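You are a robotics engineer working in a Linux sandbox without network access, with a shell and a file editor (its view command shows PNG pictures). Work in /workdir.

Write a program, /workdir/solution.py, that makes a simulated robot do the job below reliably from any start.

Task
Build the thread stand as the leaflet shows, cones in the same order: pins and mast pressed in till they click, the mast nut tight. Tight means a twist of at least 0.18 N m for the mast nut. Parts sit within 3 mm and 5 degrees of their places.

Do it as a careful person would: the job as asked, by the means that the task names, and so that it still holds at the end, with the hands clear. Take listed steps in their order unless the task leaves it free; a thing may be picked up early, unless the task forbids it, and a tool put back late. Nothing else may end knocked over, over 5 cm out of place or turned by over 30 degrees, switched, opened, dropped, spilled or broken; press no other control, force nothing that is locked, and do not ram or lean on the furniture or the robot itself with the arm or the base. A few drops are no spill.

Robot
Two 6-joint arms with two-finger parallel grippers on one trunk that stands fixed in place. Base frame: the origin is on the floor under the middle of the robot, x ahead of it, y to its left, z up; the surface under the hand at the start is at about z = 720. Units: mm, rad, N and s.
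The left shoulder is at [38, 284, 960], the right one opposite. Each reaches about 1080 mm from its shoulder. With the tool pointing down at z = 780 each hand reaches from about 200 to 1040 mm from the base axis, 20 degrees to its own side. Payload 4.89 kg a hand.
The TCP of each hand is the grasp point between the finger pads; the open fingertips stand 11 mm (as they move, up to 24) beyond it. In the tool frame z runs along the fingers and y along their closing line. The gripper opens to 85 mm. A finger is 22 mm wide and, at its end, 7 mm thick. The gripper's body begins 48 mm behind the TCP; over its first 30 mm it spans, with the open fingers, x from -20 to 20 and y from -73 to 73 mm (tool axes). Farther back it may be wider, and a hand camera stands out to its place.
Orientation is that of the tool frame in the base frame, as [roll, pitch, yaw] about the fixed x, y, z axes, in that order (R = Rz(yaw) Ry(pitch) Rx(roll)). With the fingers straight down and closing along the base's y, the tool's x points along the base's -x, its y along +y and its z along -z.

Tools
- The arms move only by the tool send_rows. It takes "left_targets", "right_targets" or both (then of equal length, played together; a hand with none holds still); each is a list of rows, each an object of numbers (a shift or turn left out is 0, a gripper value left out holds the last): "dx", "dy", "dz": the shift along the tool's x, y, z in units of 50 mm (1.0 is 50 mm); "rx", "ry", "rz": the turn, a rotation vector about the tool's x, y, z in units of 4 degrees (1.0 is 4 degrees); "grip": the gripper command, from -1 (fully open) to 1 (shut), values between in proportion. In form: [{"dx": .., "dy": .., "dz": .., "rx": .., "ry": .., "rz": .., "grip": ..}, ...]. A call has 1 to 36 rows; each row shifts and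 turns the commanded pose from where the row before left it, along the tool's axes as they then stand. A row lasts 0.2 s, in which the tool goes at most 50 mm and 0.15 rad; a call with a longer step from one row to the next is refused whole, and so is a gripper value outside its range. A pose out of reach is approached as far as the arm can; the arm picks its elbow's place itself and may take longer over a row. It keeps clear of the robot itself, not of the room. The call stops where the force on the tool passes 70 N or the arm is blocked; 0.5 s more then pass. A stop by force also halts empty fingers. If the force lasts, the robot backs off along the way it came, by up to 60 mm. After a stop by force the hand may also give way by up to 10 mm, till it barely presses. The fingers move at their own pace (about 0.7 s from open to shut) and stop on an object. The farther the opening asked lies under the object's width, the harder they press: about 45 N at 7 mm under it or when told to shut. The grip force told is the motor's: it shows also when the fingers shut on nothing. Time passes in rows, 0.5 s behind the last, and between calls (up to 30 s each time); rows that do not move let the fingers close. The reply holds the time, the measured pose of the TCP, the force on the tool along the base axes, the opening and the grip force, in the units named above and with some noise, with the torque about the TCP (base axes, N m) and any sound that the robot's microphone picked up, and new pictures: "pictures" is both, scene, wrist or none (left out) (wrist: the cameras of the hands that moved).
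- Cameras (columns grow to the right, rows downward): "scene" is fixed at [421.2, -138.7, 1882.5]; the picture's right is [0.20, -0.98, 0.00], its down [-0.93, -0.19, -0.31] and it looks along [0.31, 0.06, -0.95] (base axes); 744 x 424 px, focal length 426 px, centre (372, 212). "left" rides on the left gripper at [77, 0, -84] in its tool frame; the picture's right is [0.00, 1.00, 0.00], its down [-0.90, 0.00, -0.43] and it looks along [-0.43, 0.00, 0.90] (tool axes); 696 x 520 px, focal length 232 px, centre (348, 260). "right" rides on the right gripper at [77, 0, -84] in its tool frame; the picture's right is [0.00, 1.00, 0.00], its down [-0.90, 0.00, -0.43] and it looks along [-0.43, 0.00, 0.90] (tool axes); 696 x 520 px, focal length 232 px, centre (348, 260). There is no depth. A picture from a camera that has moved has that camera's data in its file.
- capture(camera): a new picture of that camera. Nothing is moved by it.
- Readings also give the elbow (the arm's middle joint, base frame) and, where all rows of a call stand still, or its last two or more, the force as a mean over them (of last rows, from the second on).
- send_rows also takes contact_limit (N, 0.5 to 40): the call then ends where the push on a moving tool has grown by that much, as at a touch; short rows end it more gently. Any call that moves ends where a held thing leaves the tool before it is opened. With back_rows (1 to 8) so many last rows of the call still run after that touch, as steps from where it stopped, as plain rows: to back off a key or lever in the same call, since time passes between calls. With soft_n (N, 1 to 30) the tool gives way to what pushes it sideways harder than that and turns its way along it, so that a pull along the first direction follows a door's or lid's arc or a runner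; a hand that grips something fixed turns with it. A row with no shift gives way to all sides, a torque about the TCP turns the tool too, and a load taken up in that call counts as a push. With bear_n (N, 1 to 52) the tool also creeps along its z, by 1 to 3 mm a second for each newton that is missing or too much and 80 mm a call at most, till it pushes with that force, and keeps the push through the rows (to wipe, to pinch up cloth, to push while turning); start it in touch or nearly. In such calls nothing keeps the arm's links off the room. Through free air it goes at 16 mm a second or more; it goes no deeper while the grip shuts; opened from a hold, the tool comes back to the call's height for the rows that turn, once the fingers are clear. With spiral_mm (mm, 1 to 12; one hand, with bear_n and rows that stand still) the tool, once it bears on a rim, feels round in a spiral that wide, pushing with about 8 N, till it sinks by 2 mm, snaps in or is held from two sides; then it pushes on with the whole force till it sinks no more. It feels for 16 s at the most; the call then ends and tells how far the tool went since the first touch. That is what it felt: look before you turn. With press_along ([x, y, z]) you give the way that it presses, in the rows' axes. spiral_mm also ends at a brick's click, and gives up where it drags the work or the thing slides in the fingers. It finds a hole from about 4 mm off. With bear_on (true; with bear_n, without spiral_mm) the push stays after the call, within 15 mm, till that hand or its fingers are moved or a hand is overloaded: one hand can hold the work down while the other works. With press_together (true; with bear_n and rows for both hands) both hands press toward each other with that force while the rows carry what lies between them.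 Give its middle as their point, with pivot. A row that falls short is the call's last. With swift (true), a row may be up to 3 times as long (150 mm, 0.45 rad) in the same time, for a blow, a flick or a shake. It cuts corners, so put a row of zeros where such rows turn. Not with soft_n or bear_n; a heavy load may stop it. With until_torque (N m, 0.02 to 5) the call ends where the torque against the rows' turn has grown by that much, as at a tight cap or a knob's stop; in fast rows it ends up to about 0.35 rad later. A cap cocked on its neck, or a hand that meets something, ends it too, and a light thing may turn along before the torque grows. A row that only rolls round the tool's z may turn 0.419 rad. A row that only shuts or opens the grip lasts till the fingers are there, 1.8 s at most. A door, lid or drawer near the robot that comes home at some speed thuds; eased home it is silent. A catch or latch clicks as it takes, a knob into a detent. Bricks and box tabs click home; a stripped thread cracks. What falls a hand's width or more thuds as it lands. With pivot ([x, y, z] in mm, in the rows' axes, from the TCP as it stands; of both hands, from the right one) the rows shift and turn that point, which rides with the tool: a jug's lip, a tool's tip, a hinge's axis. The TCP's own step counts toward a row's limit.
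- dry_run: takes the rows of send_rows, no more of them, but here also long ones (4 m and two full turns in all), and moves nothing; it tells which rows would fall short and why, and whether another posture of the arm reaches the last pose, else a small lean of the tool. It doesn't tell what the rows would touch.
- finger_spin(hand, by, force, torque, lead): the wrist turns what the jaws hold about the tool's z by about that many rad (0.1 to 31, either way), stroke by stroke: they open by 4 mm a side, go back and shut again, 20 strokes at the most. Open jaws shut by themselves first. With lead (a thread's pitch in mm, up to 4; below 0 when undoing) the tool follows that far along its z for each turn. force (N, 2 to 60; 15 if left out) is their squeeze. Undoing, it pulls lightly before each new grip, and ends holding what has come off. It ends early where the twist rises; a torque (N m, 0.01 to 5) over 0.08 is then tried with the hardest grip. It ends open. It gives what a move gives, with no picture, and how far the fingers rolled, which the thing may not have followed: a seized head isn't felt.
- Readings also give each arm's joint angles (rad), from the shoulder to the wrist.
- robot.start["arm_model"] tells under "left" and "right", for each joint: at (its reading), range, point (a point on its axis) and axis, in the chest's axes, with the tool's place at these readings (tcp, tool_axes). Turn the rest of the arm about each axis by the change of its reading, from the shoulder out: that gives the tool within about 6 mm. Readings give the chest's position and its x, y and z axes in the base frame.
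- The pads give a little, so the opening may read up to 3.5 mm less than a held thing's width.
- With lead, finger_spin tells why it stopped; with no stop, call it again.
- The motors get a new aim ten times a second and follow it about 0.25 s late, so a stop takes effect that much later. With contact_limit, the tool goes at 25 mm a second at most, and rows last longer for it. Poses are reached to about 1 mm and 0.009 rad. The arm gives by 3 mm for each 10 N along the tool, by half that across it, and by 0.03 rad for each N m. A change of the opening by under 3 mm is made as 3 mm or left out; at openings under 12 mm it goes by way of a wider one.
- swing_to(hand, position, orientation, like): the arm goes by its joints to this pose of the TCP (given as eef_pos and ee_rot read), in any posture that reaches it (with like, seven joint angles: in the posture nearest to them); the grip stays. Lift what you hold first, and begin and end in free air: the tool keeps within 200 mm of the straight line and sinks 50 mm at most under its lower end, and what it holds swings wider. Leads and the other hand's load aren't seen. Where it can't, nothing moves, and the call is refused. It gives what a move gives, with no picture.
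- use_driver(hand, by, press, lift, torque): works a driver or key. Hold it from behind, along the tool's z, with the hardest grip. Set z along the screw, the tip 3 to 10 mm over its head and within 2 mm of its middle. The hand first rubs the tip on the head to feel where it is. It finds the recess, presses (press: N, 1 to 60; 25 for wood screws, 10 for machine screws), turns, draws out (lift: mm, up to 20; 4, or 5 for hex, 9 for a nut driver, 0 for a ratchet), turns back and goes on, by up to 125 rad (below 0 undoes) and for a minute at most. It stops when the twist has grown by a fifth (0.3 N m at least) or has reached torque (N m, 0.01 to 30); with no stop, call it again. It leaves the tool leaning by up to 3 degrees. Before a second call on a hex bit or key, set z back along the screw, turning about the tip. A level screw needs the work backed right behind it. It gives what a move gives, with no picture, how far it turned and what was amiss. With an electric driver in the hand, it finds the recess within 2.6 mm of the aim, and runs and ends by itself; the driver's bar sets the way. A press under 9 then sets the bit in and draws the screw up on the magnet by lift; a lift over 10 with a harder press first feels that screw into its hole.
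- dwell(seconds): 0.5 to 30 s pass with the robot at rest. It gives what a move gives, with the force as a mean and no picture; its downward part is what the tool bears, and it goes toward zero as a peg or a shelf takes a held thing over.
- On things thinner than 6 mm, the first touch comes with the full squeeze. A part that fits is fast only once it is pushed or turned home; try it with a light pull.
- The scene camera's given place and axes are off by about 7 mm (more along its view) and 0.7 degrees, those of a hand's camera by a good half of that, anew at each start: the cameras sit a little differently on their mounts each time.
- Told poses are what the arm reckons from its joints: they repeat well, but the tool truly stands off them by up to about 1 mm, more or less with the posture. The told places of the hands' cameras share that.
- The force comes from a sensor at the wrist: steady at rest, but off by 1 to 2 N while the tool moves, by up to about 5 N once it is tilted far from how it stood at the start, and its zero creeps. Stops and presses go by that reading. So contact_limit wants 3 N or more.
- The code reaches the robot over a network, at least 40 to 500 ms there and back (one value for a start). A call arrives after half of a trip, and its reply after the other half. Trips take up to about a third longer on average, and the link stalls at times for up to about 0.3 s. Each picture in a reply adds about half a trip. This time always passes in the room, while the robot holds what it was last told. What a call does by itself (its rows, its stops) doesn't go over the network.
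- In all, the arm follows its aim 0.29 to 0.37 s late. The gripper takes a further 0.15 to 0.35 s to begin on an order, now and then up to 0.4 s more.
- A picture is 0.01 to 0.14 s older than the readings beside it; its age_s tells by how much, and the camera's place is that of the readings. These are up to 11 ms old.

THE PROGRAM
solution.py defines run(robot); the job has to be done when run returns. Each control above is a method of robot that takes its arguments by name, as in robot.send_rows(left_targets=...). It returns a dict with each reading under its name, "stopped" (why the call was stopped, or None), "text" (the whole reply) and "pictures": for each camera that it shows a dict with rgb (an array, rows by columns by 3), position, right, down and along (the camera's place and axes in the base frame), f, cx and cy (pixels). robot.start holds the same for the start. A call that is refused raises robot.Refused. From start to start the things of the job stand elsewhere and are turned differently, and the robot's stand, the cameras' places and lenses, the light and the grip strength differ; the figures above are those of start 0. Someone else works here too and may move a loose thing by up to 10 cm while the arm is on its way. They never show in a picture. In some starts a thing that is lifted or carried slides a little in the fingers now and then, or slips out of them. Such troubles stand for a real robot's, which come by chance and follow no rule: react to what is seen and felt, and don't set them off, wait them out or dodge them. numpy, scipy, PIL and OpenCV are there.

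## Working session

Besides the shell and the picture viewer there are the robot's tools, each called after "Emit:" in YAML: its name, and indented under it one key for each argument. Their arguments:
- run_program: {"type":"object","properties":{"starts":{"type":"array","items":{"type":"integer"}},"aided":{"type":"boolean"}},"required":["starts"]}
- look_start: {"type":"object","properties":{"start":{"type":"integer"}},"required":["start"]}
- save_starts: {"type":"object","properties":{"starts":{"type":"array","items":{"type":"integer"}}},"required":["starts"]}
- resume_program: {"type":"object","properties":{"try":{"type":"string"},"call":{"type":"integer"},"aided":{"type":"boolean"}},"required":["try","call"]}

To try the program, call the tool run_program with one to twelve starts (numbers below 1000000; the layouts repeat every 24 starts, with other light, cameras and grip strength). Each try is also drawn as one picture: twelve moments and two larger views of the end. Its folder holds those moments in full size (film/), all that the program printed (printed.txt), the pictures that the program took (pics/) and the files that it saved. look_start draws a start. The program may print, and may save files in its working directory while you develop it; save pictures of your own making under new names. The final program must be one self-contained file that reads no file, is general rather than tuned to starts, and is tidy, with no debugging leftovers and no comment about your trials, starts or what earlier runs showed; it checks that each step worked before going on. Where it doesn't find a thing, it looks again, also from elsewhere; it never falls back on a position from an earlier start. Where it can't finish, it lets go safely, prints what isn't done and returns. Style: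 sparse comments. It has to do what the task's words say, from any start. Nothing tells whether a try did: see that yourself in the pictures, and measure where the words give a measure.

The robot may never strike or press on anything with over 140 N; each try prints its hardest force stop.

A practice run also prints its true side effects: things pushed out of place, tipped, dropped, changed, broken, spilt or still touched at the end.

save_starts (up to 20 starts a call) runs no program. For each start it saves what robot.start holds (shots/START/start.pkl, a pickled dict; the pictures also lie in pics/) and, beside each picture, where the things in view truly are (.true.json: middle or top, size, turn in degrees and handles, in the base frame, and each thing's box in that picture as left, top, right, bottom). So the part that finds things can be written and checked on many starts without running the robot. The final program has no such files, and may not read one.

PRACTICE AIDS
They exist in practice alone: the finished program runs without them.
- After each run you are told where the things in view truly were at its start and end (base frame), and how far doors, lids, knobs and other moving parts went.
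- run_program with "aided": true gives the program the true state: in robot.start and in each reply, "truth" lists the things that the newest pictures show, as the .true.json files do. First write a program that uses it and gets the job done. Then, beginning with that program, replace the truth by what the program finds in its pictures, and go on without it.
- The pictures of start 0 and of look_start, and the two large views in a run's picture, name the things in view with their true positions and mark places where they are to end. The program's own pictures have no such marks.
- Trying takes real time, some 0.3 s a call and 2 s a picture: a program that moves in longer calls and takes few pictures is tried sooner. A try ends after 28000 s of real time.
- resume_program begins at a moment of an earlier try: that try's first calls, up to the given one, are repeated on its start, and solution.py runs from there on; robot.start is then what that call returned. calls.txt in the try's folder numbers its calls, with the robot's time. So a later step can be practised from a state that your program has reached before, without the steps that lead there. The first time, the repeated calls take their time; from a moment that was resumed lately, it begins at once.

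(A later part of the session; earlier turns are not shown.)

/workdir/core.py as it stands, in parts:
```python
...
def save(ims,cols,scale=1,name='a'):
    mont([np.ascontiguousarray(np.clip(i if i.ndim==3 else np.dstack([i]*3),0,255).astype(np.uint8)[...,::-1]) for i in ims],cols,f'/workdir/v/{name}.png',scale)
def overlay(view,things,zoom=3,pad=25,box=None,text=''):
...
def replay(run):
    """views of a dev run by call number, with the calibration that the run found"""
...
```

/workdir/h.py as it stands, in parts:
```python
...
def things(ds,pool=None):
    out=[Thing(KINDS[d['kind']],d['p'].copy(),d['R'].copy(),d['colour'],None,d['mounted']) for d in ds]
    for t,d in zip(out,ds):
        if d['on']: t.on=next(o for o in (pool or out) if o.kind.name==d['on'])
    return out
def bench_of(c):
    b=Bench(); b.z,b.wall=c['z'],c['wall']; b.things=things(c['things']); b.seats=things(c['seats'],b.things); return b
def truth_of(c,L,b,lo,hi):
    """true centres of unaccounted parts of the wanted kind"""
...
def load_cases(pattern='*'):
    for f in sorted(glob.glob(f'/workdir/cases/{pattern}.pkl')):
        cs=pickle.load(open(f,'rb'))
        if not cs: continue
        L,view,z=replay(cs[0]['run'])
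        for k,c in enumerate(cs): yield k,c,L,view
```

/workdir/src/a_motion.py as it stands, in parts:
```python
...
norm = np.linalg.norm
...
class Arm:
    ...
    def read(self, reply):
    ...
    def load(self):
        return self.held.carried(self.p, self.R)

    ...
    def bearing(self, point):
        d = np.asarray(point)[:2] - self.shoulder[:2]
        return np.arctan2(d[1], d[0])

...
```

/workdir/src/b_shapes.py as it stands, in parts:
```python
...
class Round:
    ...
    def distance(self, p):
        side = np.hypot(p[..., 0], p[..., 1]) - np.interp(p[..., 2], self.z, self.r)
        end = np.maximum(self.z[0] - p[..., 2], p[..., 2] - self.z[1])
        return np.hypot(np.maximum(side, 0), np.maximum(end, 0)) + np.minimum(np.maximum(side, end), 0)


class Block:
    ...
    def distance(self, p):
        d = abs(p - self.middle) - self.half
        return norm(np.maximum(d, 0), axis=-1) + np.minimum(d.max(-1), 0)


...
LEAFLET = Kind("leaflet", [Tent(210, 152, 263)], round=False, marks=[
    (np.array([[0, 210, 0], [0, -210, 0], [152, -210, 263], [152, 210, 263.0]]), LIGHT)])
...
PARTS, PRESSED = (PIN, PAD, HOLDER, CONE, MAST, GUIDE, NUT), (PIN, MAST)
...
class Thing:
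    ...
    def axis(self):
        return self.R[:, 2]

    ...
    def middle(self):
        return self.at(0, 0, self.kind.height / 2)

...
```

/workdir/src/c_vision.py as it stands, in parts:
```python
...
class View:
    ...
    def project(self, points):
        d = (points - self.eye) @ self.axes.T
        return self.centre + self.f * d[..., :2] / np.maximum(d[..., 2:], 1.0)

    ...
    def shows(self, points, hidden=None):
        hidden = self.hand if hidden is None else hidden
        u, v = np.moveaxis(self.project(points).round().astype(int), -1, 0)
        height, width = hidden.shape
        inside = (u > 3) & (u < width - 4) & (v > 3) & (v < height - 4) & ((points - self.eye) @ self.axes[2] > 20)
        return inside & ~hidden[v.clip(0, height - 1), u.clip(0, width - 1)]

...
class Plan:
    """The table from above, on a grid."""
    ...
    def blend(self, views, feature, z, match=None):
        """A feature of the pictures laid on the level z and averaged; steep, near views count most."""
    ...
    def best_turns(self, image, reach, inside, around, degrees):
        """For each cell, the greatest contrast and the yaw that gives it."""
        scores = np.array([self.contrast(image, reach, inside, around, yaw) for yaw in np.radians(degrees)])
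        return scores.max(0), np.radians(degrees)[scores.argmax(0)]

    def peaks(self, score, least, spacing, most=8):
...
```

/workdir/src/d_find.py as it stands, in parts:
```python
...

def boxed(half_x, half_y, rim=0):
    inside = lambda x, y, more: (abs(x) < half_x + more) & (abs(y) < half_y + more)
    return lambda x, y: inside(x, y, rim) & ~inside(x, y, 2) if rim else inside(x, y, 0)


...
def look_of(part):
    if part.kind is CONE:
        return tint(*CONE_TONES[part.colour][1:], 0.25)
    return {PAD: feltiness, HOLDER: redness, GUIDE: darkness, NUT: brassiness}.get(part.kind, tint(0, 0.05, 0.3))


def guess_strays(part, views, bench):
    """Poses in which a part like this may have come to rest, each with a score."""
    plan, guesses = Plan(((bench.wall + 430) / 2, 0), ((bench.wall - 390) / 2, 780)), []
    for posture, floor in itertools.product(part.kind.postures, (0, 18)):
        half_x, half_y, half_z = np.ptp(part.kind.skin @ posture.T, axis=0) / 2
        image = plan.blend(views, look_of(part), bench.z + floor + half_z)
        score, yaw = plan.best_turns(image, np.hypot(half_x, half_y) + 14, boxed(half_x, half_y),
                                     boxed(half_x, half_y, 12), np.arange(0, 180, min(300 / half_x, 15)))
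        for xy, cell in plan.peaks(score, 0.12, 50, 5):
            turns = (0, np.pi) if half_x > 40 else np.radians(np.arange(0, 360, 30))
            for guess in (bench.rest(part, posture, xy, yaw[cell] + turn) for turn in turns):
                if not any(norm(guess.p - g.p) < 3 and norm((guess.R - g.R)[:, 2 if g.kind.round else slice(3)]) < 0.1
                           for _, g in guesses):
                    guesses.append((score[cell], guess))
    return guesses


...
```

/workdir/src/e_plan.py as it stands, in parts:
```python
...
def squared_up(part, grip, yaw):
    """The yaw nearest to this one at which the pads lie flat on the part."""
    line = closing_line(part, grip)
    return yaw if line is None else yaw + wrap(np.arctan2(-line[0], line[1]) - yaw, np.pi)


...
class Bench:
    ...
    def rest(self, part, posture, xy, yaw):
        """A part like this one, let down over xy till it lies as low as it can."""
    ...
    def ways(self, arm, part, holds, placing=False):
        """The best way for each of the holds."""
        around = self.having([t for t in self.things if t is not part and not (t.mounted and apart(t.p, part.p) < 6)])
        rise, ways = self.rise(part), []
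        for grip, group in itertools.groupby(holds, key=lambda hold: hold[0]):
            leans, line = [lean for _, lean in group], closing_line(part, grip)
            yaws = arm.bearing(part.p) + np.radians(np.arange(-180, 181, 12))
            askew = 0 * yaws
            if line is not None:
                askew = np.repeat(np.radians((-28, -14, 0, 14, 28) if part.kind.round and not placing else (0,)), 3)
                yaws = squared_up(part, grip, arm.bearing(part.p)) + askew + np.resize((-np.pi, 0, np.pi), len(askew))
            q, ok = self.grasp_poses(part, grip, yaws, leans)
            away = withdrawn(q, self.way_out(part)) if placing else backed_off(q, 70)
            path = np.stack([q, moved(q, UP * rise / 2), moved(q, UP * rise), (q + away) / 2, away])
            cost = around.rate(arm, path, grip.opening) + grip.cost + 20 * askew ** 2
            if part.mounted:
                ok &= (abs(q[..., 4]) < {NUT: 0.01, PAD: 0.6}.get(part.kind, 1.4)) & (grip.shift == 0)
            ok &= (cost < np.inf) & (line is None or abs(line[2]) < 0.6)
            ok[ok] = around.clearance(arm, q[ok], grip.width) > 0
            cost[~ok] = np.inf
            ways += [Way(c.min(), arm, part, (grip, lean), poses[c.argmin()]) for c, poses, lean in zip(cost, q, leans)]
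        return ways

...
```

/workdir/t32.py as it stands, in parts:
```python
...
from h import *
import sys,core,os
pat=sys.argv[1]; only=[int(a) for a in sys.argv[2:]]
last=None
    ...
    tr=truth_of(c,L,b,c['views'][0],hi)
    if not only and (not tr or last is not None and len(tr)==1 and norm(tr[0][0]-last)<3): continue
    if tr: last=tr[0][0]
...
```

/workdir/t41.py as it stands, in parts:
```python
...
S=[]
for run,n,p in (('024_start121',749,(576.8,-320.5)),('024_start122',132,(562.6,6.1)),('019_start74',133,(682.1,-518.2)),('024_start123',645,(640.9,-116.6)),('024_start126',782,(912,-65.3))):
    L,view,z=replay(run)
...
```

```bash
cd /workdir; python - <<'E'
def sub(f,a,b):
    s=open(f).read(); assert s.count(a)==1,(f,a,s.count(a)); open(f,'w').write(s.replace(a,b))
P='src/e_plan.py'
sub(P,'''                askew = np.repeat(np.radians((-28, -14, 0, 14, 28) if part.kind.round and not placing else (0,)), 3)
                yaws = squared_up(part, grip, arm.bearing(part.p)) + askew + np.resize((-np.pi, 0, np.pi), len(askew))
''','''                askew = np.repeat((0,) if placing or part.kind not in PARTS else (-2, -1, 0, 1, 2), 3)
                yaws = squared_up(part, grip, arm.bearing(part.p)) + np.resize((-np.pi, 0, np.pi), len(askew))
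                yaws += askew * np.radians(14 if part.kind.round else 8)
''')
sub(P,'''grip.cost + 20 * askew ** 2''','''grip.cost + (1.2 if part.kind.round else 3) * askew ** 2''')
E
cat rp1.log rp2.log
cat > t42.py <<'E'
from core import *
L,view,z=replay('024_start122')
ids=[i for i in range(617,658) if L[i][0]=='capture']
p=np.array([906,-69,727.]); ims=[]
for i in ids:
    v=view(i)
    if v.shows(p) and len(ims)<6: ims.append(overlay(v,[],400,box=(*v.project(p),130),text=str(i)))
save(ims,3)
E
python t42.py
```

```text
(no output)
```

View /workdir/v/a.png

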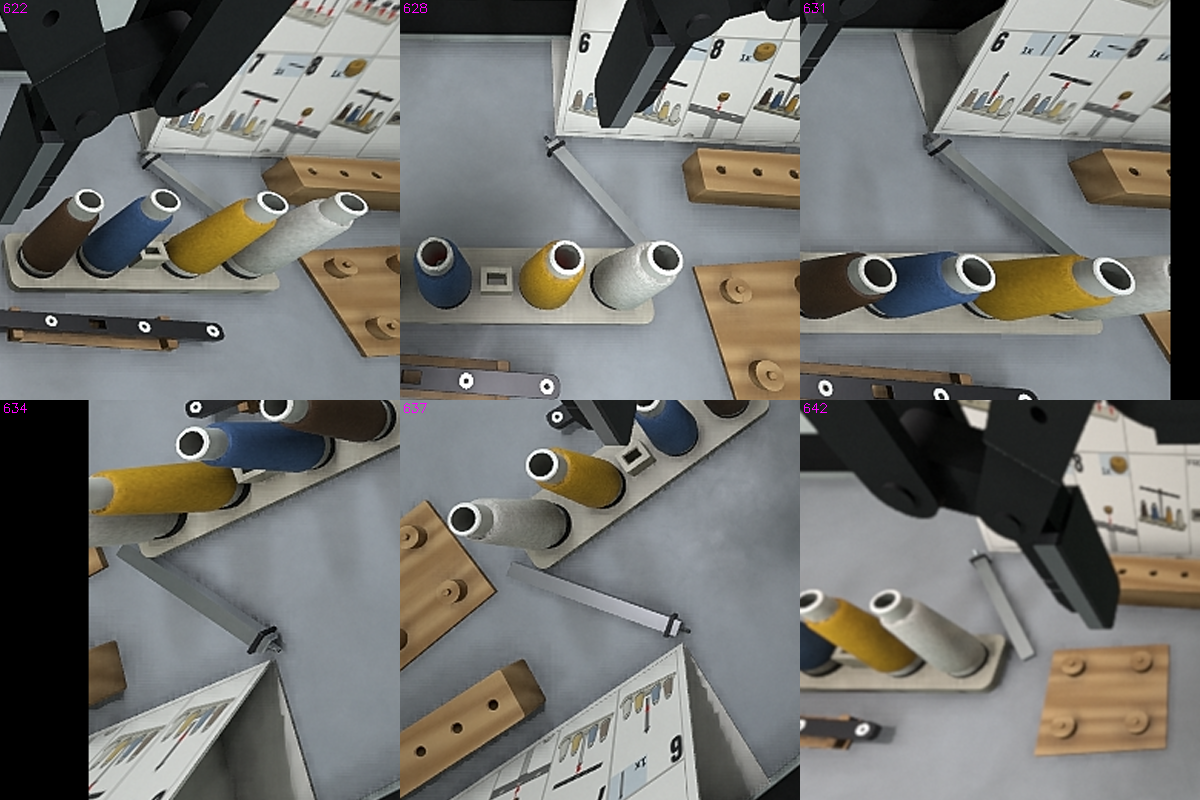

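```bash
cd /workdir; sleep 420; cat rp1.log rp2.log; cat t8.py
```

```text
024_start122 ended Done() 1193 1194
024_start122 12 cases
024_start120 ended Done() 1285 1286
024_start120 13 cases
from core import *
import sys
from multiprocessing import Pool
W=pickle.load(open('worlds.pkl','rb'))
start=dev.log(11)[0][2]
def job(i):
    w=W[i]; j=Job(FakeRobot(start)); b=j.bench; T=lambda k,n:[Thing(k,p.copy(),R,c) for p,R,c in w[n]]
    b.z=w['base'][0][0][2]; b.put(j.base,T(BASE,'base')[0])
    b.things=[j.base]+T(RACK,'rack')+T(LEAFLET,'leaflet')+T(GUIDE,'guide')+T(PAD,'pad')[:4]+T(HOLDER,'holder')[:4]+T(NUT,'nut')[:1]
    leaf=b.one(LEAFLET); b.wall=1115; g=b.one(GUIDE)
    b.things+=[c for c in T(CONE,'cone') if leaf.distance(c.p)>20][:4]+pad_board(b.all(PAD),b.z)
    b.things+=[Thing(CRADLE,g.at(0,0,-18),g.R)]+[Thing(TRESTLE,g.at(0,y,-18),g.R) for y in (-82,82)]
    r=b.one(RACK); b.things+=j.rack_places(PIN,r)+j.rack_places(MAST,r)
    arms,V,_=calibrated(24+i); j.views=V['left'][:4]+V['right'][:4]; j.stock=[1]
    return j
def sim(i):
    j=job(i); b=j.bench; out=[]; t0=time.time(); gaps=[]
    def at(arm,q): arm.q=q.copy(); arm.aim=q.copy(); arm.p=q[:3].copy(); arm.R=tool_axes(q)
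    def route(arm,goal,w):
        if arm.held:
            t=time.time(); c,gap=b.low_route(arm,goal); h=[arm.held.carried(q[:3],tool_axes(q)).to_world(arm.held.kind.skin)[:,2].min()-b.z for q in c]
            out.append(f'(n{len(c)} h{np.median(h):.0f}-{max(h):.0f} g{gap:.0f} {time.time()-t:.0f}s)')
        else: a,d,gap=b.route(arm,goal,w)
        gaps.append(gap); at(arm,goal)
        if gap<5: out.append(f'GAP{gap:.0f}')
    def pick(way):
        arm=way.arm; 
        for o in j.arms:
            if o is not arm and o.aim[2]<1050: route(o,j.station(o,HOME),o.width)
        arm.width=way.hold[0].opening; route(arm,backed_off(way.q,70),arm.width); at(arm,way.q); arm.width=way.hold[0].width
        arm.held,arm.hold=as_held(way.part,way.hold[0],arm),way.hold; b.things.remove(way.part); at(arm,moved(way.q,UP*b.rise(way.part))); j.c=way.cost
    def put(way,h):
        arm=way.arm; route(arm,holding(arm,way.part,way.q[3],h),arm.width); q=holding(arm,way.part,way.q[3],0); arm.held=None; arm.width+=12; at(arm,withdrawn(q,b.way_out(way.part)))
    def put_down(way): put(way,20); b.things.append(way.part); out.append(f'[{way.part.kind.name}>{way.part.p[:2].round()} {j.c+way.cost:.0f}]')
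    def mount(arm):
        way=cheapest(w for s in b.seats if str(s)==str(arm.held) for w in b.ways(arm,s,[arm.hold],True))
        put(way,SEATS[way.part.kind].hover); b.fill(way.part); out.append(f'{way.part.kind.name[:2]}{arm.side[0]}{np.degrees(way.q[4]):.0f}/{j.c+way.cost:.0f}')
    j.pick,j.put_down,j.mount=pick,put_down,mount
    j.grasp=lambda way:out.append('DRAG'); j.move=lambda *a,**k:None; j.review=lambda:None
    for a in j.arms: a.table=720; a.jaws=lambda w:None; at(a,j.station(a,HOME))
    for m in j.missing(): b.seats.remove(m); out.append(f'no {m}')
    try:
        for n in range(60):
            if b.seats: j.step()
    except Trouble as t: out.append(str(t))
    return f'{i:2d} '+' '.join(out)+f' {time.time()-t0:.0f}s gap{min(gaps):.0f}'
if __name__=='__main__':
    ids=[int(a) for a in sys.argv[1:]] or range(24)
    with Pool(2) as p:
        for l in p.imap(sim,ids): print(l,flush=True)
```

```bash
cd /workdir; cat > t43.py <<'E'
from h import *
import sys
pat,kk=sys.argv[1],int(sys.argv[2])
for k,c,L,view in load_cases(pat):
    if k!=kk: continue
    b=bench_of(c); stock=things(c['stock']); wanted=[s for s in b.seats if s.kind.name==c['wanted']['kind'] and s.colour==c['wanted']['colour']][0]
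    print(wanted,c['n'])
    views=[view(i) for i in c['views']]; earlier=[view(i) for i in c['earlier']]
    known = [t for t in b.things if t.kind in PARTS + (LEAFLET,)]
    gone = [t for t in stock if t.kind in PARTS and not any(k.kind is t.kind and norm(k.p - t.p) < 4 for k in known)]
    news = [v.news(old, gone, known) for v, old in itertools.zip_longest(views, earlier)]
    plan=Plan((800,-50),(330,520))
    a=plan.blend(news,look_of(wanted),b.z+6); 
    save([a[::-1,::-1]*255,plan.blend(views,lightness,b.z+6)[::-1,::-1]*140],2)
    for s,g in sorted(guess_strays(wanted,news,b),key=lambda g:-g[0])[::2]: print(round(float(s),2),g.middle.round(),g.axis.round(2),min(t.distance(g.skin).min() for t in known).round())
E
python t43.py 024_start122 1; cat rp1.log rp2.log
```

```text
pin 225
0.6 [940. 114. 725.] [-0.5   0.87  0.  ] 51.0
0.24 [964.  70. 725.] [-0.5   0.87  0.  ] 51.0
0.23 [916. 158. 725.] [-0.5   0.87  0.  ] 61.0
0.2 [932. 108. 725.] [-0.4   0.92  0.  ] 65.0
0.12 [794. -88. 743.] [0.69 0.73 0.  ] 4.0
0.12 [828. -50. 743.] [0.69 0.73 0.  ] 2.0
024_start122 ended Done() 1193 1194
024_start122 12 cases
024_start120 ended Done() 1285 1286
024_start120 13 cases
```

View /workdir/v/a.png

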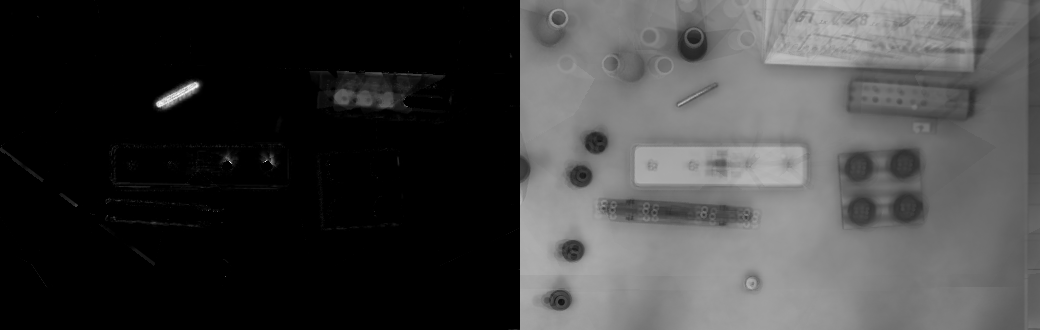

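```bash
cd /workdir; python t43.py 024_start122 2
```

```text
pin 328
0.62 [592. 188. 725.] [-0.77  0.64  0.  ] 65.0
0.23 [554. 222. 725.] [-0.77  0.64  0.  ] 105.0
0.23 [632. 158. 725.] [-0.84  0.55  0.  ] 23.0
0.22 [592. 182. 725.] [-0.69  0.73  0.  ] 68.0
```

View /workdir/v/a.png

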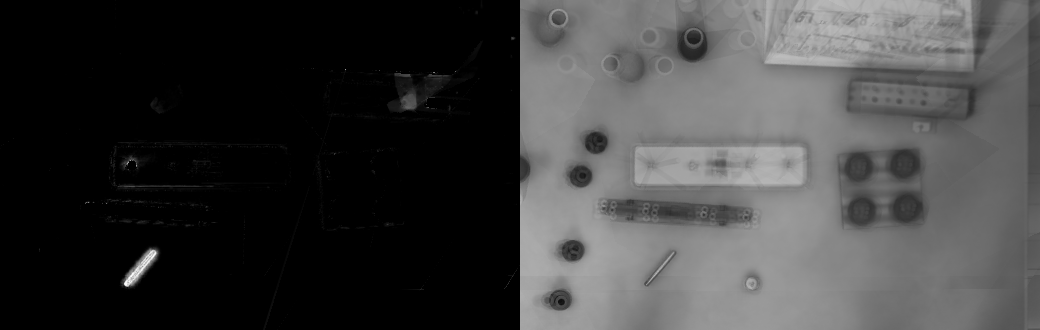

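```bash
cd /workdir; python t43.py 024_start122 3
```

```text
mast 657
0.39 [822.  70. 750.] [-0.03  1.    0.  ] -5.0
0.37 [826.  68. 753.] [ 0.02  1.   -0.03] -5.0
0.37 [822. 134. 752.] [-0.03  1.    0.02] -6.0
0.36 [828.  70. 749.] [0.02 1.   0.02] -3.0
0.35 [826. 138. 753.] [-0.02 -1.    0.06] -5.0
0.35 [830. 132. 749.] [-0.02 -1.    0.02] -1.0
0.35 [826.  74. 750.] [-0.02 -1.    0.  ] -1.0
0.34 [1128. -490.  731.] [ 0.94 -0.34  0.02] 5.0
0.33 [826. 130. 750.] [ 0.03 -1.    0.  ] -3.0
0.32 [1080. -472.  731.] [ 0.94 -0.34  0.02] -4.0
0.32 [1124. -486.  731.] [ 0.94 -0.34  0.02] 1.0
0.32 [824.  10. 752.] [-0.02 -1.    0.02] -8.0
0.31 [822. -40. 750.] [-0.02 -1.    0.  ] -4.0
0.31 [826.  18. 754.] [-0.02 -1.    0.05] -7.0
0.3 [1060. -460.  731.] [ 0.92 -0.38  0.02] -10.0
0.29 [822. 184. 750.] [ 0.03 -1.    0.  ] -4.0
0.28 [830.  -8. 749.] [ 0.03 -1.    0.02] -2.0
0.27 [1128. -490.  727.] [ 0.92 -0.38  0.02] -4.0
0.26 [826. -18. 750.] [ 0.03 -1.    0.  ] -1.0
0.26 [1050. -472.  727.] [ 0.98 -0.21  0.02] 10.0
```

View /workdir/v/a.png

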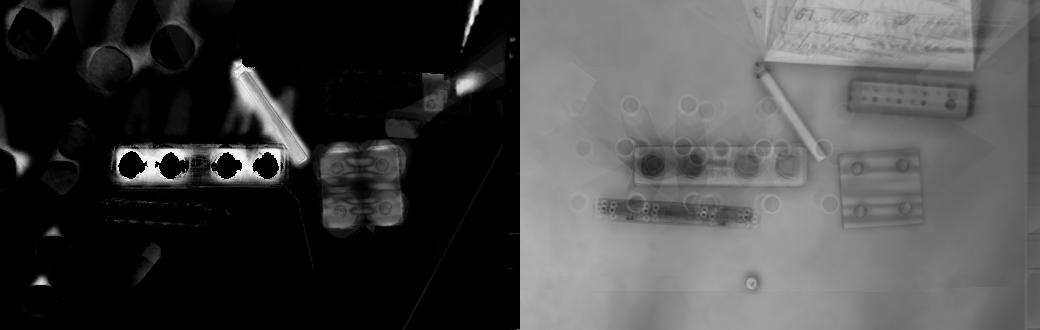

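```bash
cd /workdir; cat rp1.log rp2.log; cat > t44.py <<'E'
# cache of plan images for the first search stage
from h import *
import sys
MANUAL={('024_start122',3):(906,-69),('024_start120',6):(973,-108)}
out=[]
for pat in sys.argv[2:]:
  last=None
  for k,c,L,view in load_cases(pat):
    if not c['earlier']: continue
    b=bench_of(c); hi=max([c['n']]+[i for _,ids in c['inspections'] for i in ids])
    tr=[t[0][:2] for t in truth_of(c,L,b,c['views'][0],hi)]
    if c['wanted']['kind'] in('mast','nut'): tr=[np.array(MANUAL[c['run'],k])] if (c['run'],k) in MANUAL else [things([{**c['adopted'],'on':None}])[0].middle[:2]] if c['adopted'] and not c['adopted']['on'] and c['run']!='024_start122' else []
    if not tr or last is not None and len(tr)==1 and norm(tr[0]-last)<5: continue
    last=tr[0]
    stock=things(c['stock']); wanted=[s for s in b.seats if s.kind.name==c['wanted']['kind'] and s.colour==c['wanted']['colour']][0]
    views=[view(i) for i in c['views']]; earlier=[view(i) for i in c['earlier']]
    known = [t for t in b.things if t.kind in PARTS + (LEAFLET,)]
    gone = [t for t in stock if t.kind in PARTS and not any(k.kind is t.kind and norm(k.p - t.p) < 4 for k in known)]
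    news = [v.news(old, gone, known) for v, old in itertools.zip_longest(views, earlier)]
    plan=Plan(((b.wall + 430) / 2, 0), ((b.wall - 390) / 2, 780)); ims=[]
    for posture, floor in itertools.product(wanted.kind.postures, (0, 18)):
        half=np.ptp(wanted.kind.skin @ posture.T, axis=0) / 2
        ims.append(plan.blend(news, look_of(wanted), b.z + floor + half[2]).astype(np.float16))
    out.append((c,k,tr,ims)); print(c['run'],k,wanted,tr,flush=True)
pickle.dump(out,open(sys.argv[1],'wb'))
E
(python t44.py tmp/a.pkl '019*' '020*' > e1.log 2>&1 &); sleep 400; cat rp1.log rp2.log e1.log
```

```text
024_start122 ended Done() 1193 1194
024_start122 12 cases
024_start123 ended Done() 1029 1030
024_start123 3 cases
024_start120 ended Done() 1285 1286
024_start120 13 cases
024_start122 ended Done() 1193 1194
024_start122 12 cases
024_start123 ended Done() 1029 1030
024_start123 3 cases
024_start126 ended Done() 1095 1096
024_start126 9 cases
024_start120 ended Done() 1285 1286
024_start120 13 cases
024_start128 ended Done() 1256 1257
024_start128 16 cases
024_start130 3 cases
024_start124 3 cases
019_start74 0 nut [array([ 682.08, -518.19])]
019_start77 0 pin [array([ 920., -349.])]
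019_start77 1 holder [array([916.,  83.])]
019_start81 0 holder [array([551., 272.])]
019_start90 0 mast [array([952.92, -30.5 ])]
019_start95 0 guide [array([778.,   1.])]
020_start100 0 pin [array([902., -37.])]
020_start100 1 pad [array([ 743., -280.])]
020_start100 2 pad [array([ 817., -291.])]
020_start100 3 pad [array([ 771., -210.])]
020_start100 4 pad [array([ 790., -185.])]
020_start100 5 holder [array([809., 234.])]
020_start100 6 holder [array([747., 248.])]
020_start101 0 holder [array([1019.,  341.])]
020_start101 1 blue cone [array([881., 144.])]
020_start101 2 yellow cone [array([899., 120.])]
020_start101 3 white cone [array([749., 109.])]
020_start101 7 white cone [array([733., 106.])]
020_start102 0 pin [array([916., -83.])]
020_start102 1 pin [array([819., -31.])]
020_start102 2 pin [array([ 825., -159.])]
020_start102 3 pin [array([ 755., -126.])]
020_start102 6 pin [array([802.,  77.])]
020_start103 0 pin [array([ 890., -173.])]
020_start103 1 pad [array([ 691., -259.])]
020_start103 2 pad [array([674., -59.])]
020_start103 3 pad [array([ 703., -165.])]
020_start103 4 holder [array([881., 156.])]
020_start103 5 holder [array([652., 212.])]
020_start103 6 holder [array([465.,  47.])]
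020_start104 0 blue cone [array([890.,  37.])]
020_start104 1 blue cone [array([703., 165.])]
020_start104 2 yellow cone [array([734., 273.])]
020_start104 3 brown cone [array([888., -33.])]
020_start104 5 brown cone [array([837.,  43.])]
020_start104 6 white cone [array([819., 158.])]
020_start106 0 pad [array([ 671., -230.])]
020_start106 1 pad [array([ 670., -218.])]
020_start106 2 pad [array([ 751., -273.])]
020_start106 3 holder [array([659.,  27.])]
020_start106 4 holder [array([ 541., -119.])]
020_start106 5 holder [array([581., -78.])]
020_start106 6 holder [array([924.,  33.])]
020_start106 7 holder [array([815., -53.])]
020_start106 8 holder [array([854., -84.])]
020_start108 0 pin [array([ 733., -406.])]
020_start112 0 pin [array([ 925., -382.])]
020_start112 1 pad [array([ 750., -282.])]
020_start112 3 pad [array([709., -20.])]
020_start112 4 holder [array([589., -30.])]
020_start112 5 holder [array([708.,  57.])]
020_start112 6 holder [array([850., 162.])]
020_start112 7 holder [array([975., -59.])]
020_start112 8 holder [array([ 873., -125.])]
020_start113 0 yellow cone [array([712.,  80.])]
020_start113 1 brown cone [array([873., 148.])]
020_start113 2 white cone [array([740.,   7.])]
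020_start113 3 blue cone [array([885.,  21.])]
```

```bash
cd /workdir; python t44.py tmp/b.pkl '024*' ; tail -3 e1.log; cat > t45.py <<'E'
from h import *
from multiprocessing import Pool
cv2.setNumThreads(1)
D=pickle.load(open('tmp/a.pkl','rb'))+pickle.load(open('tmp/b.pkl','rb'))
def band(hx,hy,g,rim):
    inside = lambda x, y, more: (abs(x) < hx + more) & (abs(y) < hy + more)
    return lambda x,y: inside(x,y,rim)&~inside(x,y,g)
def one(d):
    c,k,tr,ims=d; b=bench_of(c); w=[s for s in b.seats if s.kind.name==c['wanted']['kind'] and s.colour==c['wanted']['colour']][0]
    plan=Plan(((b.wall + 430) / 2, 0), ((b.wall - 390) / 2, 780)); out=[]
    known = [t for t in b.things if t.kind in PARTS + (LEAFLET,)]
    for g,rim,rej in ((2,12,0),(2,12,1),(7,18,1),(11,22,1)):
        P=[]
        for (posture, floor),im in zip(itertools.product(w.kind.postures, (0, 18)),ims):
            hx,hy,hz=np.ptp(w.kind.skin @ posture.T, axis=0) / 2
            score, yaw = plan.best_turns(im.astype(np.float32), np.hypot(hx, hy) + rim+2, boxed(hx, hy),band(hx,hy,g,rim), np.arange(0, 180, min(300 / hx, 15)))
            for xy, cell in plan.peaks(score, 0.05, 50, 10):
                t=b.rest(w,posture,xy,yaw[cell])
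                if rej and min(o.distance(t.skin).min() for o in known)<-3.5: continue
                P.append((score[cell],min(norm(xy-p) for p in tr)))
        far=max(40,hx)
        good=max([s for s,e in P if e<25],default=0); bad=max([s for s,e in P if e>far+20],default=0)
        out.append(f'{good:.2f}/{bad:.2f}')
    return f"{c['run']} {k} {w} "+' '.join(out)
if __name__=='__main__':
    for l in Pool(2).imap(one,D): print(l,flush=True)
E
python t45.py
```

```text
024_start120 0 pin [array([837., -29.])]
024_start120 2 pin [array([832., 311.])]
024_start120 4 pin [array([606., -88.]), array([832., 311.])]
024_start120 5 holder [array([ 622., -186.])]
024_start120 6 mast [array([ 973, -108])]
024_start122 1 pin [array([940., 115.])]
024_start122 2 pin [array([592., 188.])]
024_start122 3 mast [array([906, -69])]
024_start123 0 blue cone [array([753., 452.])]
024_start123 1 guide [array([693., -73.])]
024_start123 2 nut [array([ 640.92, -116.63])]
024_start124 0 pin [array([ 936., -111.])]
024_start126 1 holder [array([645., 366.])]
024_start126 2 mast [array([ 811.12, -339.96])]
024_start126 3 mast [array([517.84,  99.7 ])]
024_start126 4 nut [array([911.95, -65.29])]
024_start126 7 nut [array([1035.01,  -69.63])]
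024_start128 0 pin [array([739., -28.])]
024_start128 1 mast [array([ 875.65, -140.24])]
024_start130 0 pin [array([757.,  21.])]
024_start130 1 pin [array([ 841., -207.])]
024_start130 2 pin [array([ 747., -139.])]
020_start99 2 pin [array([926., -87.])]
020_start99 3 pin [array([922., -68.])]
020_start99 4 pin [array([ 894., -202.])]
019_start74 0 nut 0.71/0.00 0.71/0.00 0.76/0.00 0.77/0.00
019_start77 0 pin 0.13/0.09 0.13/0.09 0.18/0.09 0.20/0.09
019_start77 1 holder 0.74/0.00 0.74/0.00 0.81/0.00 0.82/0.00
019_start81 0 holder 0.75/0.00 0.75/0.00 0.81/0.00 0.82/0.00
019_start90 0 mast 0.33/0.43 0.33/0.42 0.42/0.47 0.48/0.48
019_start95 0 guide 0.56/0.17 0.56/0.17 0.64/0.20 0.65/0.20
020_start100 0 pin 0.51/0.17 0.51/0.17 0.72/0.17 0.79/0.19
020_start100 1 pad 0.69/0.00 0.69/0.00 0.69/0.00 0.69/0.00
020_start100 2 pad 0.68/0.00 0.68/0.00 0.70/0.00 0.70/0.00
020_start100 3 pad 0.67/0.00 0.67/0.00 0.68/0.00 0.68/0.00
020_start100 4 pad 0.63/0.00 0.63/0.00 0.68/0.00 0.68/0.00
020_start100 5 holder 0.68/0.10 0.68/0.10 0.75/0.00 0.77/0.08
020_start100 6 holder 0.66/0.00 0.66/0.00 0.73/0.00 0.74/0.00
020_start101 0 holder 0.69/0.00 0.69/0.00 0.75/0.00 0.77/0.00
020_start101 1 blue cone 0.45/0.00 0.45/0.00 0.52/0.00 0.55/0.00
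020_start101 2 yellow cone 0.41/0.00 0.41/0.00 0.46/0.00 0.47/0.00
020_start101 3 white cone 0.45/0.11 0.45/0.11 0.54/0.14 0.60/0.11
020_start101 7 white cone 0.53/0.00 0.53/0.00 0.65/0.00 0.70/0.06
020_start102 0 pin 0.58/0.14 0.58/0.14 0.72/0.14 0.75/0.17
020_start102 1 pin 0.61/0.16 0.61/0.16 0.78/0.18 0.82/0.19
020_start102 2 pin 0.53/0.29 0.53/0.29 0.73/0.31 0.80/0.31
020_start102 3 pin 0.00/0.12 0.00/0.12 0.28/0.20 0.31/0.23
020_start102 6 pin 0.59/0.40 0.59/0.40 0.73/0.60 0.76/0.76
020_start103 0 pin 0.12/0.11 0.12/0.11 0.17/0.11 0.19/0.11
020_start103 1 pad 0.65/0.00 0.65/0.00 0.68/0.00 0.68/0.00
020_start103 2 pad 0.66/0.00 0.66/0.00 0.68/0.00 0.69/0.00
020_start103 3 pad 0.56/0.00 0.56/0.00 0.58/0.00 0.58/0.00
020_start103 4 holder 0.59/0.00 0.59/0.00 0.66/0.00 0.68/0.00
020_start103 5 holder 0.73/0.00 0.73/0.00 0.75/0.00 0.75/0.00
020_start103 6 holder 0.69/0.00 0.69/0.00 0.74/0.00 0.76/0.00
020_start104 0 blue cone 0.57/0.00 0.57/0.00 0.61/0.00 0.63/0.00
020_start104 1 blue cone 0.61/0.00 0.61/0.00 0.65/0.00 0.66/0.00
020_start104 2 yellow cone 0.44/0.00 0.44/0.00 0.50/0.00 0.53/0.00
020_start104 3 brown cone 0.45/0.00 0.45/0.00 0.54/0.00 0.57/0.00
020_start104 5 brown cone 0.45/0.00 0.45/0.00 0.52/0.00 0.55/0.00
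020_start104 6 white cone 0.36/0.14 0.36/0.14 0.41/0.15 0.44/0.15
020_start106 0 pad 0.79/0.00 0.79/0.00 0.82/0.00 0.83/0.00
020_start106 1 pad 0.77/0.00 0.77/0.00 0.81/0.00 0.82/0.00
020_start106 2 pad 0.67/0.07 0.67/0.07 0.71/0.07 0.72/0.07
020_start106 3 holder 0.73/0.00 0.73/0.00 0.78/0.00 0.79/0.00
020_start106 4 holder 0.54/0.00 0.54/0.00 0.60/0.00 0.63/0.00
020_start106 5 holder 0.61/0.00 0.61/0.00 0.65/0.06 0.66/0.06
020_start106 6 holder 0.60/0.00 0.60/0.00 0.67/0.00 0.70/0.00
020_start106 7 holder 0.66/0.00 0.66/0.00 0.70/0.00 0.72/0.00
020_start106 8 holder 0.68/0.00 0.68/0.00 0.70/0.00 0.70/0.00
020_start108 0 pin 0.58/0.10 0.58/0.10 0.80/0.13 0.84/0.15
020_start112 0 pin 0.11/0.08 0.11/0.08 0.17/0.08 0.19/0.08
020_start112 1 pad 0.71/0.00 0.71/0.00 0.77/0.00 0.77/0.00
020_start112 3 pad 0.74/0.08 0.74/0.08 0.76/0.08 0.76/0.09
020_start112 4 holder 0.60/0.00 0.60/0.00 0.64/0.00 0.67/0.00
020_start112 5 holder 0.57/0.00 0.57/0.00 0.62/0.00 0.64/0.00
020_start112 6 holder 0.62/0.00 0.62/0.00 0.69/0.00 0.71/0.00
020_start112 7 holder 0.61/0.00 0.61/0.00 0.69/0.00 0.71/0.00
020_start112 8 holder 0.58/0.00 0.58/0.00 0.65/0.00 0.67/0.00
020_start113 0 yellow cone 0.39/0.00 0.39/0.00 0.43/0.00 0.45/0.00
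020_start113 1 brown cone 0.44/0.05 0.44/0.05 0.51/0.06 0.54/0.06
020_start113 2 white cone 0.46/0.23 0.46/0.22 0.56/0.24 0.61/0.25
020_start113 3 blue cone 0.47/0.00 0.47/0.00 0.55/0.00 0.58/0.00
020_start113 4 mast 0.36/0.16 0.36/0.16 0.48/0.21 0.55/0.22
020_start113 5 guide 0.55/0.18 0.55/0.18 0.64/0.20 0.65/0.21
020_start113 6 guide 0.69/0.20 0.69/0.20 0.76/0.23 0.77/0.23
020_start113 7 guide 0.55/0.16 0.55/0.16 0.61/0.19 0.62/0.21
020_start117 0 pin 0.38/0.11 0.38/0.11 0.55/0.12 0.62/0.14
020_start117 1 pin 0.48/0.33 0.48/0.33 0.60/0.29 0.62/0.30
020_start117 6 pin 0.46/0.21 0.46/0.21 0.57/0.22 0.61/0.20
020_start99 0 pin 0.57/0.12 0.57/0.12 0.74/0.14 0.79/0.17
020_start99 1 pin 0.56/0.17 0.56/0.17 0.72/0.23 0.75/0.26
020_start99 2 pin 0.57/0.43 0.57/0.43 0.74/0.55 0.78/0.65
020_start99 3 pin 0.62/0.07 0.62/0.07 0.74/0.07 0.76/0.07
020_start99 4 pin 0.55/0.11 0.55/0.11 0.74/0.13 0.80/0.15
024_start120 0 pin 0.54/0.18 0.54/0.18 0.66/0.19 0.69/0.23
024_start120 2 pin 0.33/0.37 0.33/0.37 0.38/0.53 0.39/0.64
024_start120 4 pin 0.68/0.26 0.68/0.26 0.80/0.29 0.81/0.30
024_start120 5 holder 0.67/0.00 0.67/0.00 0.73/0.00 0.75/0.00
024_start120 6 mast 0.36/0.32 0.36/0.29 0.53/0.32 0.60/0.33
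024_start122 1 pin 0.60/0.12 0.60/0.12 0.77/0.15 0.81/0.17
024_start122 2 pin 0.62/0.12 0.62/0.12 0.80/0.15 0.83/0.16
024_start122 3 mast 0.27/0.39 0.27/0.36 0.41/0.41 0.49/0.42
024_start123 0 blue cone 0.41/0.00 0.41/0.00 0.47/0.00 0.49/0.00
024_start123 1 guide 0.54/0.18 0.54/0.18 0.64/0.22 0.66/0.23
024_start123 2 nut 0.55/0.00 0.55/0.00 0.61/0.00 0.62/0.00
024_start124 0 pin 0.46/0.12 0.46/0.12 0.68/0.16 0.75/0.19
024_start126 1 holder 0.64/0.00 0.64/0.00 0.69/0.00 0.71/0.00
024_start126 2 mast 0.36/0.37 0.36/0.37 0.51/0.41 0.52/0.41
024_start126 3 mast 0.57/0.35 0.57/0.35 0.74/0.48 0.79/0.55
024_start126 4 nut 0.54/0.00 0.54/0.00 0.61/0.00 0.61/0.00
024_start126 7 nut 0.74/0.00 0.74/0.00 0.81/0.00 0.81/0.00
024_start128 0 pin 0.51/0.15 0.51/0.15 0.66/0.19 0.69/0.22
024_start128 1 mast 0.27/0.34 0.27/0.34 0.42/0.38 0.51/0.40
024_start130 0 pin 0.63/0.14 0.63/0.14 0.79/0.18 0.83/0.21
024_start130 1 pin 0.46/0.47 0.46/0.47 0.69/0.60 0.78/0.71
024_start130 2 pin 0.57/0.13 0.57/0.13 0.73/0.18 0.78/0.21
```

```bash
cd /workdir; python - <<'E'
def sub(f,a,b):
    s=open(f).read(); assert s.count(a)==1,(f,a,s.count(a)); open(f,'w').write(s.replace(a,b))
D='src/d_find.py'
sub(D,'''def boxed(half_x, half_y, rim=0):''','''def boxed(half_x, half_y, rim=0, gap=2):''')
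sub(D,'''~inside(x, y, 2) if rim''','''~inside(x, y, gap) if rim''')
sub(D,'''np.hypot(half_x, half_y) + 14, boxed(half_x, half_y),
                                     boxed(half_x, half_y, 12), np''','''np.hypot(half_x, half_y) + 22, boxed(half_x, half_y),
                                     boxed(half_x, half_y, 20, 9), np''')
sub(D,'''plan.peaks(score, 0.12, 50, 5):''','''plan.peaks(score, 0.14, 50, 5 + int(half_x / 25)):''')
s=open('t32.py').read()
s=s.replace("    if not only and (not tr","""    MANUAL={('024_start122',3):(906,-69,727),('024_start120',6):(973,-108,727)}
    if c['wanted']['kind'] in('mast','nut'): tr=[(np.array(MANUAL[c['run'],k]),0)] if (c['run'],k) in MANUAL else [(things([{**c['adopted'],'on':None}])[0].middle,0)] if c['adopted'] and not c['adopted']['on'] and c['run']!='024_start122' else []
    if not only and (not tr""").replace("import sys,core,os","import sys,core,os\ncv2.setNumThreads(1)")
open('t32.py','w').write(s)
E
(OMP_NUM_THREADS=1 python t32.py '020_start10*' > e1.log 2>&1 &); (OMP_NUM_THREADS=1 sh -c "python t32.py '024*'; python t32.py '019*'; python t32.py '020_start11*'; python t32.py '020_start99'" > e2.log 2>&1 &) ; sleep 570; cat e1.log e2.log
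```

```text
100 0  pin [90] leads 1.17@2 0.84@303 0.75@260 0.54@218 -0.20@299 rec 0.68@1 t90 ADOPT@1.4 8s
100 1  pad [16] leads 2.53@2 -0.21@438 -0.28@359 -0.30@174 -0.30@251 rec 0.67@2 t16 ADOPT@2.4 6s
100 2  pad [21] leads 2.69@1 -0.29@366 -0.30@177 -0.30@257 rec 0.79@1 t23 ADOPT@1.5 6s
100 3  pad [15] leads 2.16@9 -0.29@286 -0.30@99 rec 0.62@1 t16 ADOPT@0.9 4s
100 4  pad [12] leads 2.35@2 -0.30@71 rec 0.65@1 t11 ADOPT@1.2 4s
100 5  holder [0] leads 2.46@0 0.10@350 0.03@84 -0.18@270 -0.21@161 rec 0.70@1 t0 ADOPT@1.1 10s
100 6  holder [0] leads 2.48@1 -0.13@109 -0.18@288 -0.20@367 rec 0.80@0 t0 ADOPT@0.5 11s
101 0  holder [0] leads 2.53@0 0.17@348 0.09@438 rec 0.88@1 t0 ADOPT@1.2 11s
101 1 blue cone [0] leads 2.33@1 0.79@38 0.71@48 0.55@43 0.35@200 rec 0.87@1 t0 ADOPT@1.3 13s
101 2 yellow cone [0] leads 2.07@1 0.70@47 0.66@50 0.44@258 0.33@188 rec 0.88@1 t0 ADOPT@1.0 11s
101 3 white cone [73] leads 1.84@23 1.17@48 1.00@79 0.77@42 0.19@234 rec 0.38@6 t112 ADOPT@6.4 16s
101 7 white cone [80] leads 2.29@2 0.98@53 0.31@236 0.21@92 rec 0.68@3 t84 ADOPT@2.9 15s
102 0  pin [90] leads 1.38@1 1.37@194 0.14@176 0.01@258 -0.03@207 rec 0.73@1 t90 ADOPT@1.0 6s
102 1  pin [90] leads 1.57@2 1.31@48 0.89@341 0.43@256 -0.01@102 rec 0.76@1 t90 ADOPT@1.2 6s
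102 2  pin [90] leads 1.88@2 1.51@179 0.36@118 0.24@142 0.10@219 rec 0.76@1 t90 ADOPT@1.2 8s
102 3  pin [90] leads 1.38@51 1.28@35 0.66@238 0.16@206 0.07@275 rec 0.51@50 t0 ADOPT@50.4 5s
102 6  pin [90] leads 1.85@7 1.69@148 0.56@364 0.09@407 0.03@450 rec 0.73@2 t91 ADOPT@1.9 7s
103 0  pin [0] leads 1.69@1 0.05@179 -0.29@235 -0.29@330 -0.30@403 rec 0.61@1 t0 ADOPT@0.8 7s
103 1  pad [23] leads 2.26@2 -0.16@466 -0.19@201 -0.28@279 -0.28@387 rec 0.66@1 t24 ADOPT@1.3 9s
103 2  pad [0] leads 2.46@1 -0.24@76 -0.26@105 rec 0.70@1 t0 ADOPT@0.8 5s
103 3  pad [29] leads 2.23@2 -0.29@184 rec 0.63@1 t30 ADOPT@0.8 8s
103 4  holder [0] leads 2.17@1 0.05@197 -0.17@140 -0.21@261 rec 0.87@1 t0 ADOPT@1.4 16s
103 5  holder [97] leads 1.74@2 -0.19@221 -0.20@132 rec 0.67@1 t99 ADOPT@1.4 12s
103 6  holder [97] leads 1.96@0 -0.17@293 rec 0.76@2 t98 ADOPT@1.5 14s
104 0 blue cone [96] leads 2.35@2 0.54@26 0.44@231 0.43@296 -0.16@156 rec 0.66@1 t96 ADOPT@1.1 19s
104 1 blue cone [96] leads 2.30@1 0.46@44 0.46@40 0.27@387 0.23@309 rec 0.58@1 t96 ADOPT@1.2 20s
104 2 yellow cone [0] leads 2.38@1 0.62@55 0.59@43 0.54@40 0.31@489 rec 0.86@1 t0 ADOPT@0.9 17s
104 3 brown cone [0] leads 2.38@0 0.76@40 0.75@47 0.70@53 0.60@40 rec 0.84@1 t0 ADOPT@1.0 18s
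104 5 brown cone [0] leads 2.40@1 0.97@34 0.70@39 0.24@274 -0.16@95 rec 0.84@1 t0 ADOPT@1.3 15s
104 6 white cone [0] leads 2.23@1 0.97@34 0.43@74 0.31@116 0.21@381 rec 0.73@1 t0 ADOPT@0.7 19s
106 0  pad [0] leads 2.46@1 -0.21@219 -0.29@123 -0.30@295 rec 0.65@1 t0 ADOPT@1.0 5s
106 1  pad [0] leads 2.37@2 -0.29@114 -0.30@284 rec 0.59@1 t0 ADOPT@1.0 5s
106 2  pad [24] leads 2.42@9 -0.29@138 rec 0.52@1 t24 ADOPT@0.6 6s
106 3  holder [97] leads 1.97@1 -0.02@258 -0.04@185 -0.21@104 -0.22@95 rec 0.71@2 t98 ADOPT@2.2 12s
106 4  holder [0] leads 2.58@1 -0.20@208 -0.20@228 -0.22@270 rec 0.88@1 t0 ADOPT@1.5 15s
106 5  holder [0] leads 2.21@4 -0.19@177 -0.19@176 -0.22@214 rec 0.84@2 t0 ADOPT@1.6 16s
106 6  holder [0] leads 2.46@1 -0.20@189 rec 0.87@1 t0 ADOPT@0.9 12s
106 7  holder [0] leads 2.10@1 -0.19@79 rec 0.70@1 t0 ADOPT@1.2 10s
106 8  holder [97] leads 1.87@2 -0.21@126 rec 0.56@2 t98 ADOPT@2.4 10s
108 0  pin [90] leads 1.91@38 -0.05@337 -0.30@416 -0.40@154 -0.40@230 rec 0.65@2 t90 ADOPT@2.4 6s
120 0  pin [90] leads 1.11@50 1.03@283 0.84@326 0.81@5 -0.16@350 rec 0.67@1 t89 ADOPT@1.2 8s
120 2  pin [0] leads 1.12@561 0.23@54 0.18@659 -0.09@704 -0.12@614 rec 0.57@554 t90 ADOPT@554.3 8s
120 4  pin [90, 0] leads 1.57@1 0.46@205 0.45@108 -0.05@412 -0.14@385 rec 0.75@2 t90 ADOPT@2.3 8s
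120 5  holder [0] leads 2.42@1 rec 0.66@1 t0 ADOPT@0.9 11s
120 6  mast [0] leads 2.41@1 2.07@39 1.02@351 0.97@220 0.93@225 rec 0.68@1 t89 ADOPT@0.9 32s
122 1  pin [90] leads 1.34@1 1.16@422 0.83@377 0.51@332 -0.19@175 rec 0.74@1 t90 ADOPT@0.6 9s
122 2  pin [90] leads 1.53@1 0.70@633 0.47@597 0.03@563 -0.29@530 rec 0.69@1 t89 ADOPT@0.7 6s
122 3  mast [0] leads 2.09@1 1.06@219 1.01@260 0.93@64 0.92@238 rec 0.89@1 t89 ADOPT@1.3 25s
123 0 blue cone [0] leads 2.10@1 0.73@48 0.73@47 0.48@54 0.20@589 rec 0.87@1 t0 ADOPT@1.4 12s
123 1  guide [0] leads 2.51@1 1.29@83 1.17@80 1.10@190 -0.07@239 rec 1.00@1 t0 ADOPT@1.2 26s
123 2  nut [0] leads 2.54@1 0.15@292 rec 0.70@2 t180 ADOPT@2.2 12s
124 0  pin [90] leads 0.90@2 0.74@144 0.73@230 0.59@186 0.00@170 rec 0.56@1 t90 ADOPT@1.3 8s
126 1  holder [0] leads 2.56@1 0.02@357 0.01@463 -0.21@541 rec 0.91@1 t0 ADOPT@0.8 15s
126 2  mast [0] leads 2.42@27 1.26@341 1.12@365 1.12@154 0.77@178 rec 0.76@26 t90 ADOPT@26.0 32s
126 3  mast [0] leads 2.20@43 2.15@2 0.96@498 0.91@595 0.64@695 rec 0.55@47 t88 ADOPT@46.5 35s
126 4  nut [0] leads 2.00@1 0.00@296 rec 0.78@1 t180 ADOPT@0.7 16s
126 7  nut [0] leads 2.02@0 0.17@379 rec 0.73@0 t0 ADOPT@0.0 12s
128 0  pin [90] leads 1.35@26 1.06@317 0.90@358 0.06@88 0.00@249 rec 0.58@2 t90 ADOPT@1.6 9s
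128 1  mast [0] leads 2.09@3 2.07@25 1.17@191 1.14@152 1.04@112 rec 0.57@3 t89 ADOPT@2.9 34s
130 0  pin [90] leads 1.66@2 1.20@349 0.89@310 0.32@350 -0.30@160 rec 0.60@1 t89 ADOPT@1.4 9s
130 1  pin [90] leads 1.58@3 1.07@153 0.31@115 0.26@216 0.24@209 rec 0.64@3 t90 ADOPT@2.9 10s
130 2  pin [90] leads 1.58@1 0.28@218 0.27@116 0.03@252 -0.00@188 rec 0.66@1 t90 ADOPT@0.8 8s
t74 0  nut [0] leads 1.85@0 rec 0.72@0 t180 ADOPT@0.2 15s
t77 0  pin [0] leads 1.68@31 -0.21@265 -0.25@442 -0.29@338 -0.30@519 rec 0.58@1 t0 ADOPT@1.3 6s
t77 1  holder [97] leads 1.78@2 0.13@123 rec 0.69@1 t97 ADOPT@1.4 15s
t81 0  holder [97] leads 1.68@1 0.13@324 -0.02@246 rec 0.60@1 t97 ADOPT@0.5 11s
t90 0  mast [0] leads 1.92@11 1.13@245 1.11@195 0.96@243 0.93@227 rec 0.53@2 t89 ADOPT@1.6 26s
t95 0  guide [180] leads 2.08@4 1.01@79 0.94@190 rec 0.61@4 t0 ADOPT@4.4 27s
112 0  pin [0] leads 1.68@2 -0.29@377 -0.30@209 -0.30@276 -0.30@453 rec 0.51@2 t0 ADOPT@2.0 5s
112 1  pad [10] leads 2.25@2 -0.29@261 -0.29@154 rec 0.44@1 t8 ADOPT@1.5 5s
112 2  pad [9] leads 2.32@2 -0.30@154 -0.30@260 rec 0.46@1 t11 ADOPT@1.4 6s
112 3  pad [6] leads 2.40@1 -0.30@146 -0.30@90 rec 0.52@3 t0 ADOPT@2.6 5s
112 4  holder [0] leads 2.41@2 0.00@210 -0.11@235 -0.19@227 -0.21@280 rec 0.78@2 t0 ADOPT@2.5 14s
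112 5  holder [0] leads 2.14@0 -0.20@214 -0.21@92 -0.21@124 rec 0.75@2 t0 ADOPT@2.4 15s
112 6  holder [0] leads 2.37@1 -0.18@123 -0.21@197 rec 0.82@1 t0 ADOPT@1.2 14s
112 7  holder [0] leads 2.27@2 -0.21@183 rec 0.85@3 t0 ADOPT@2.7 9s
112 8  holder [0] leads 2.32@2 -0.19@127 rec 0.71@3 t0 ADOPT@3.1 15s
113 0 yellow cone [0] leads 0.99@51 0.93@25 0.78@7 0.68@46 0.60@215 rec 0.89@1 t0 ADOPT@0.8 15s
```

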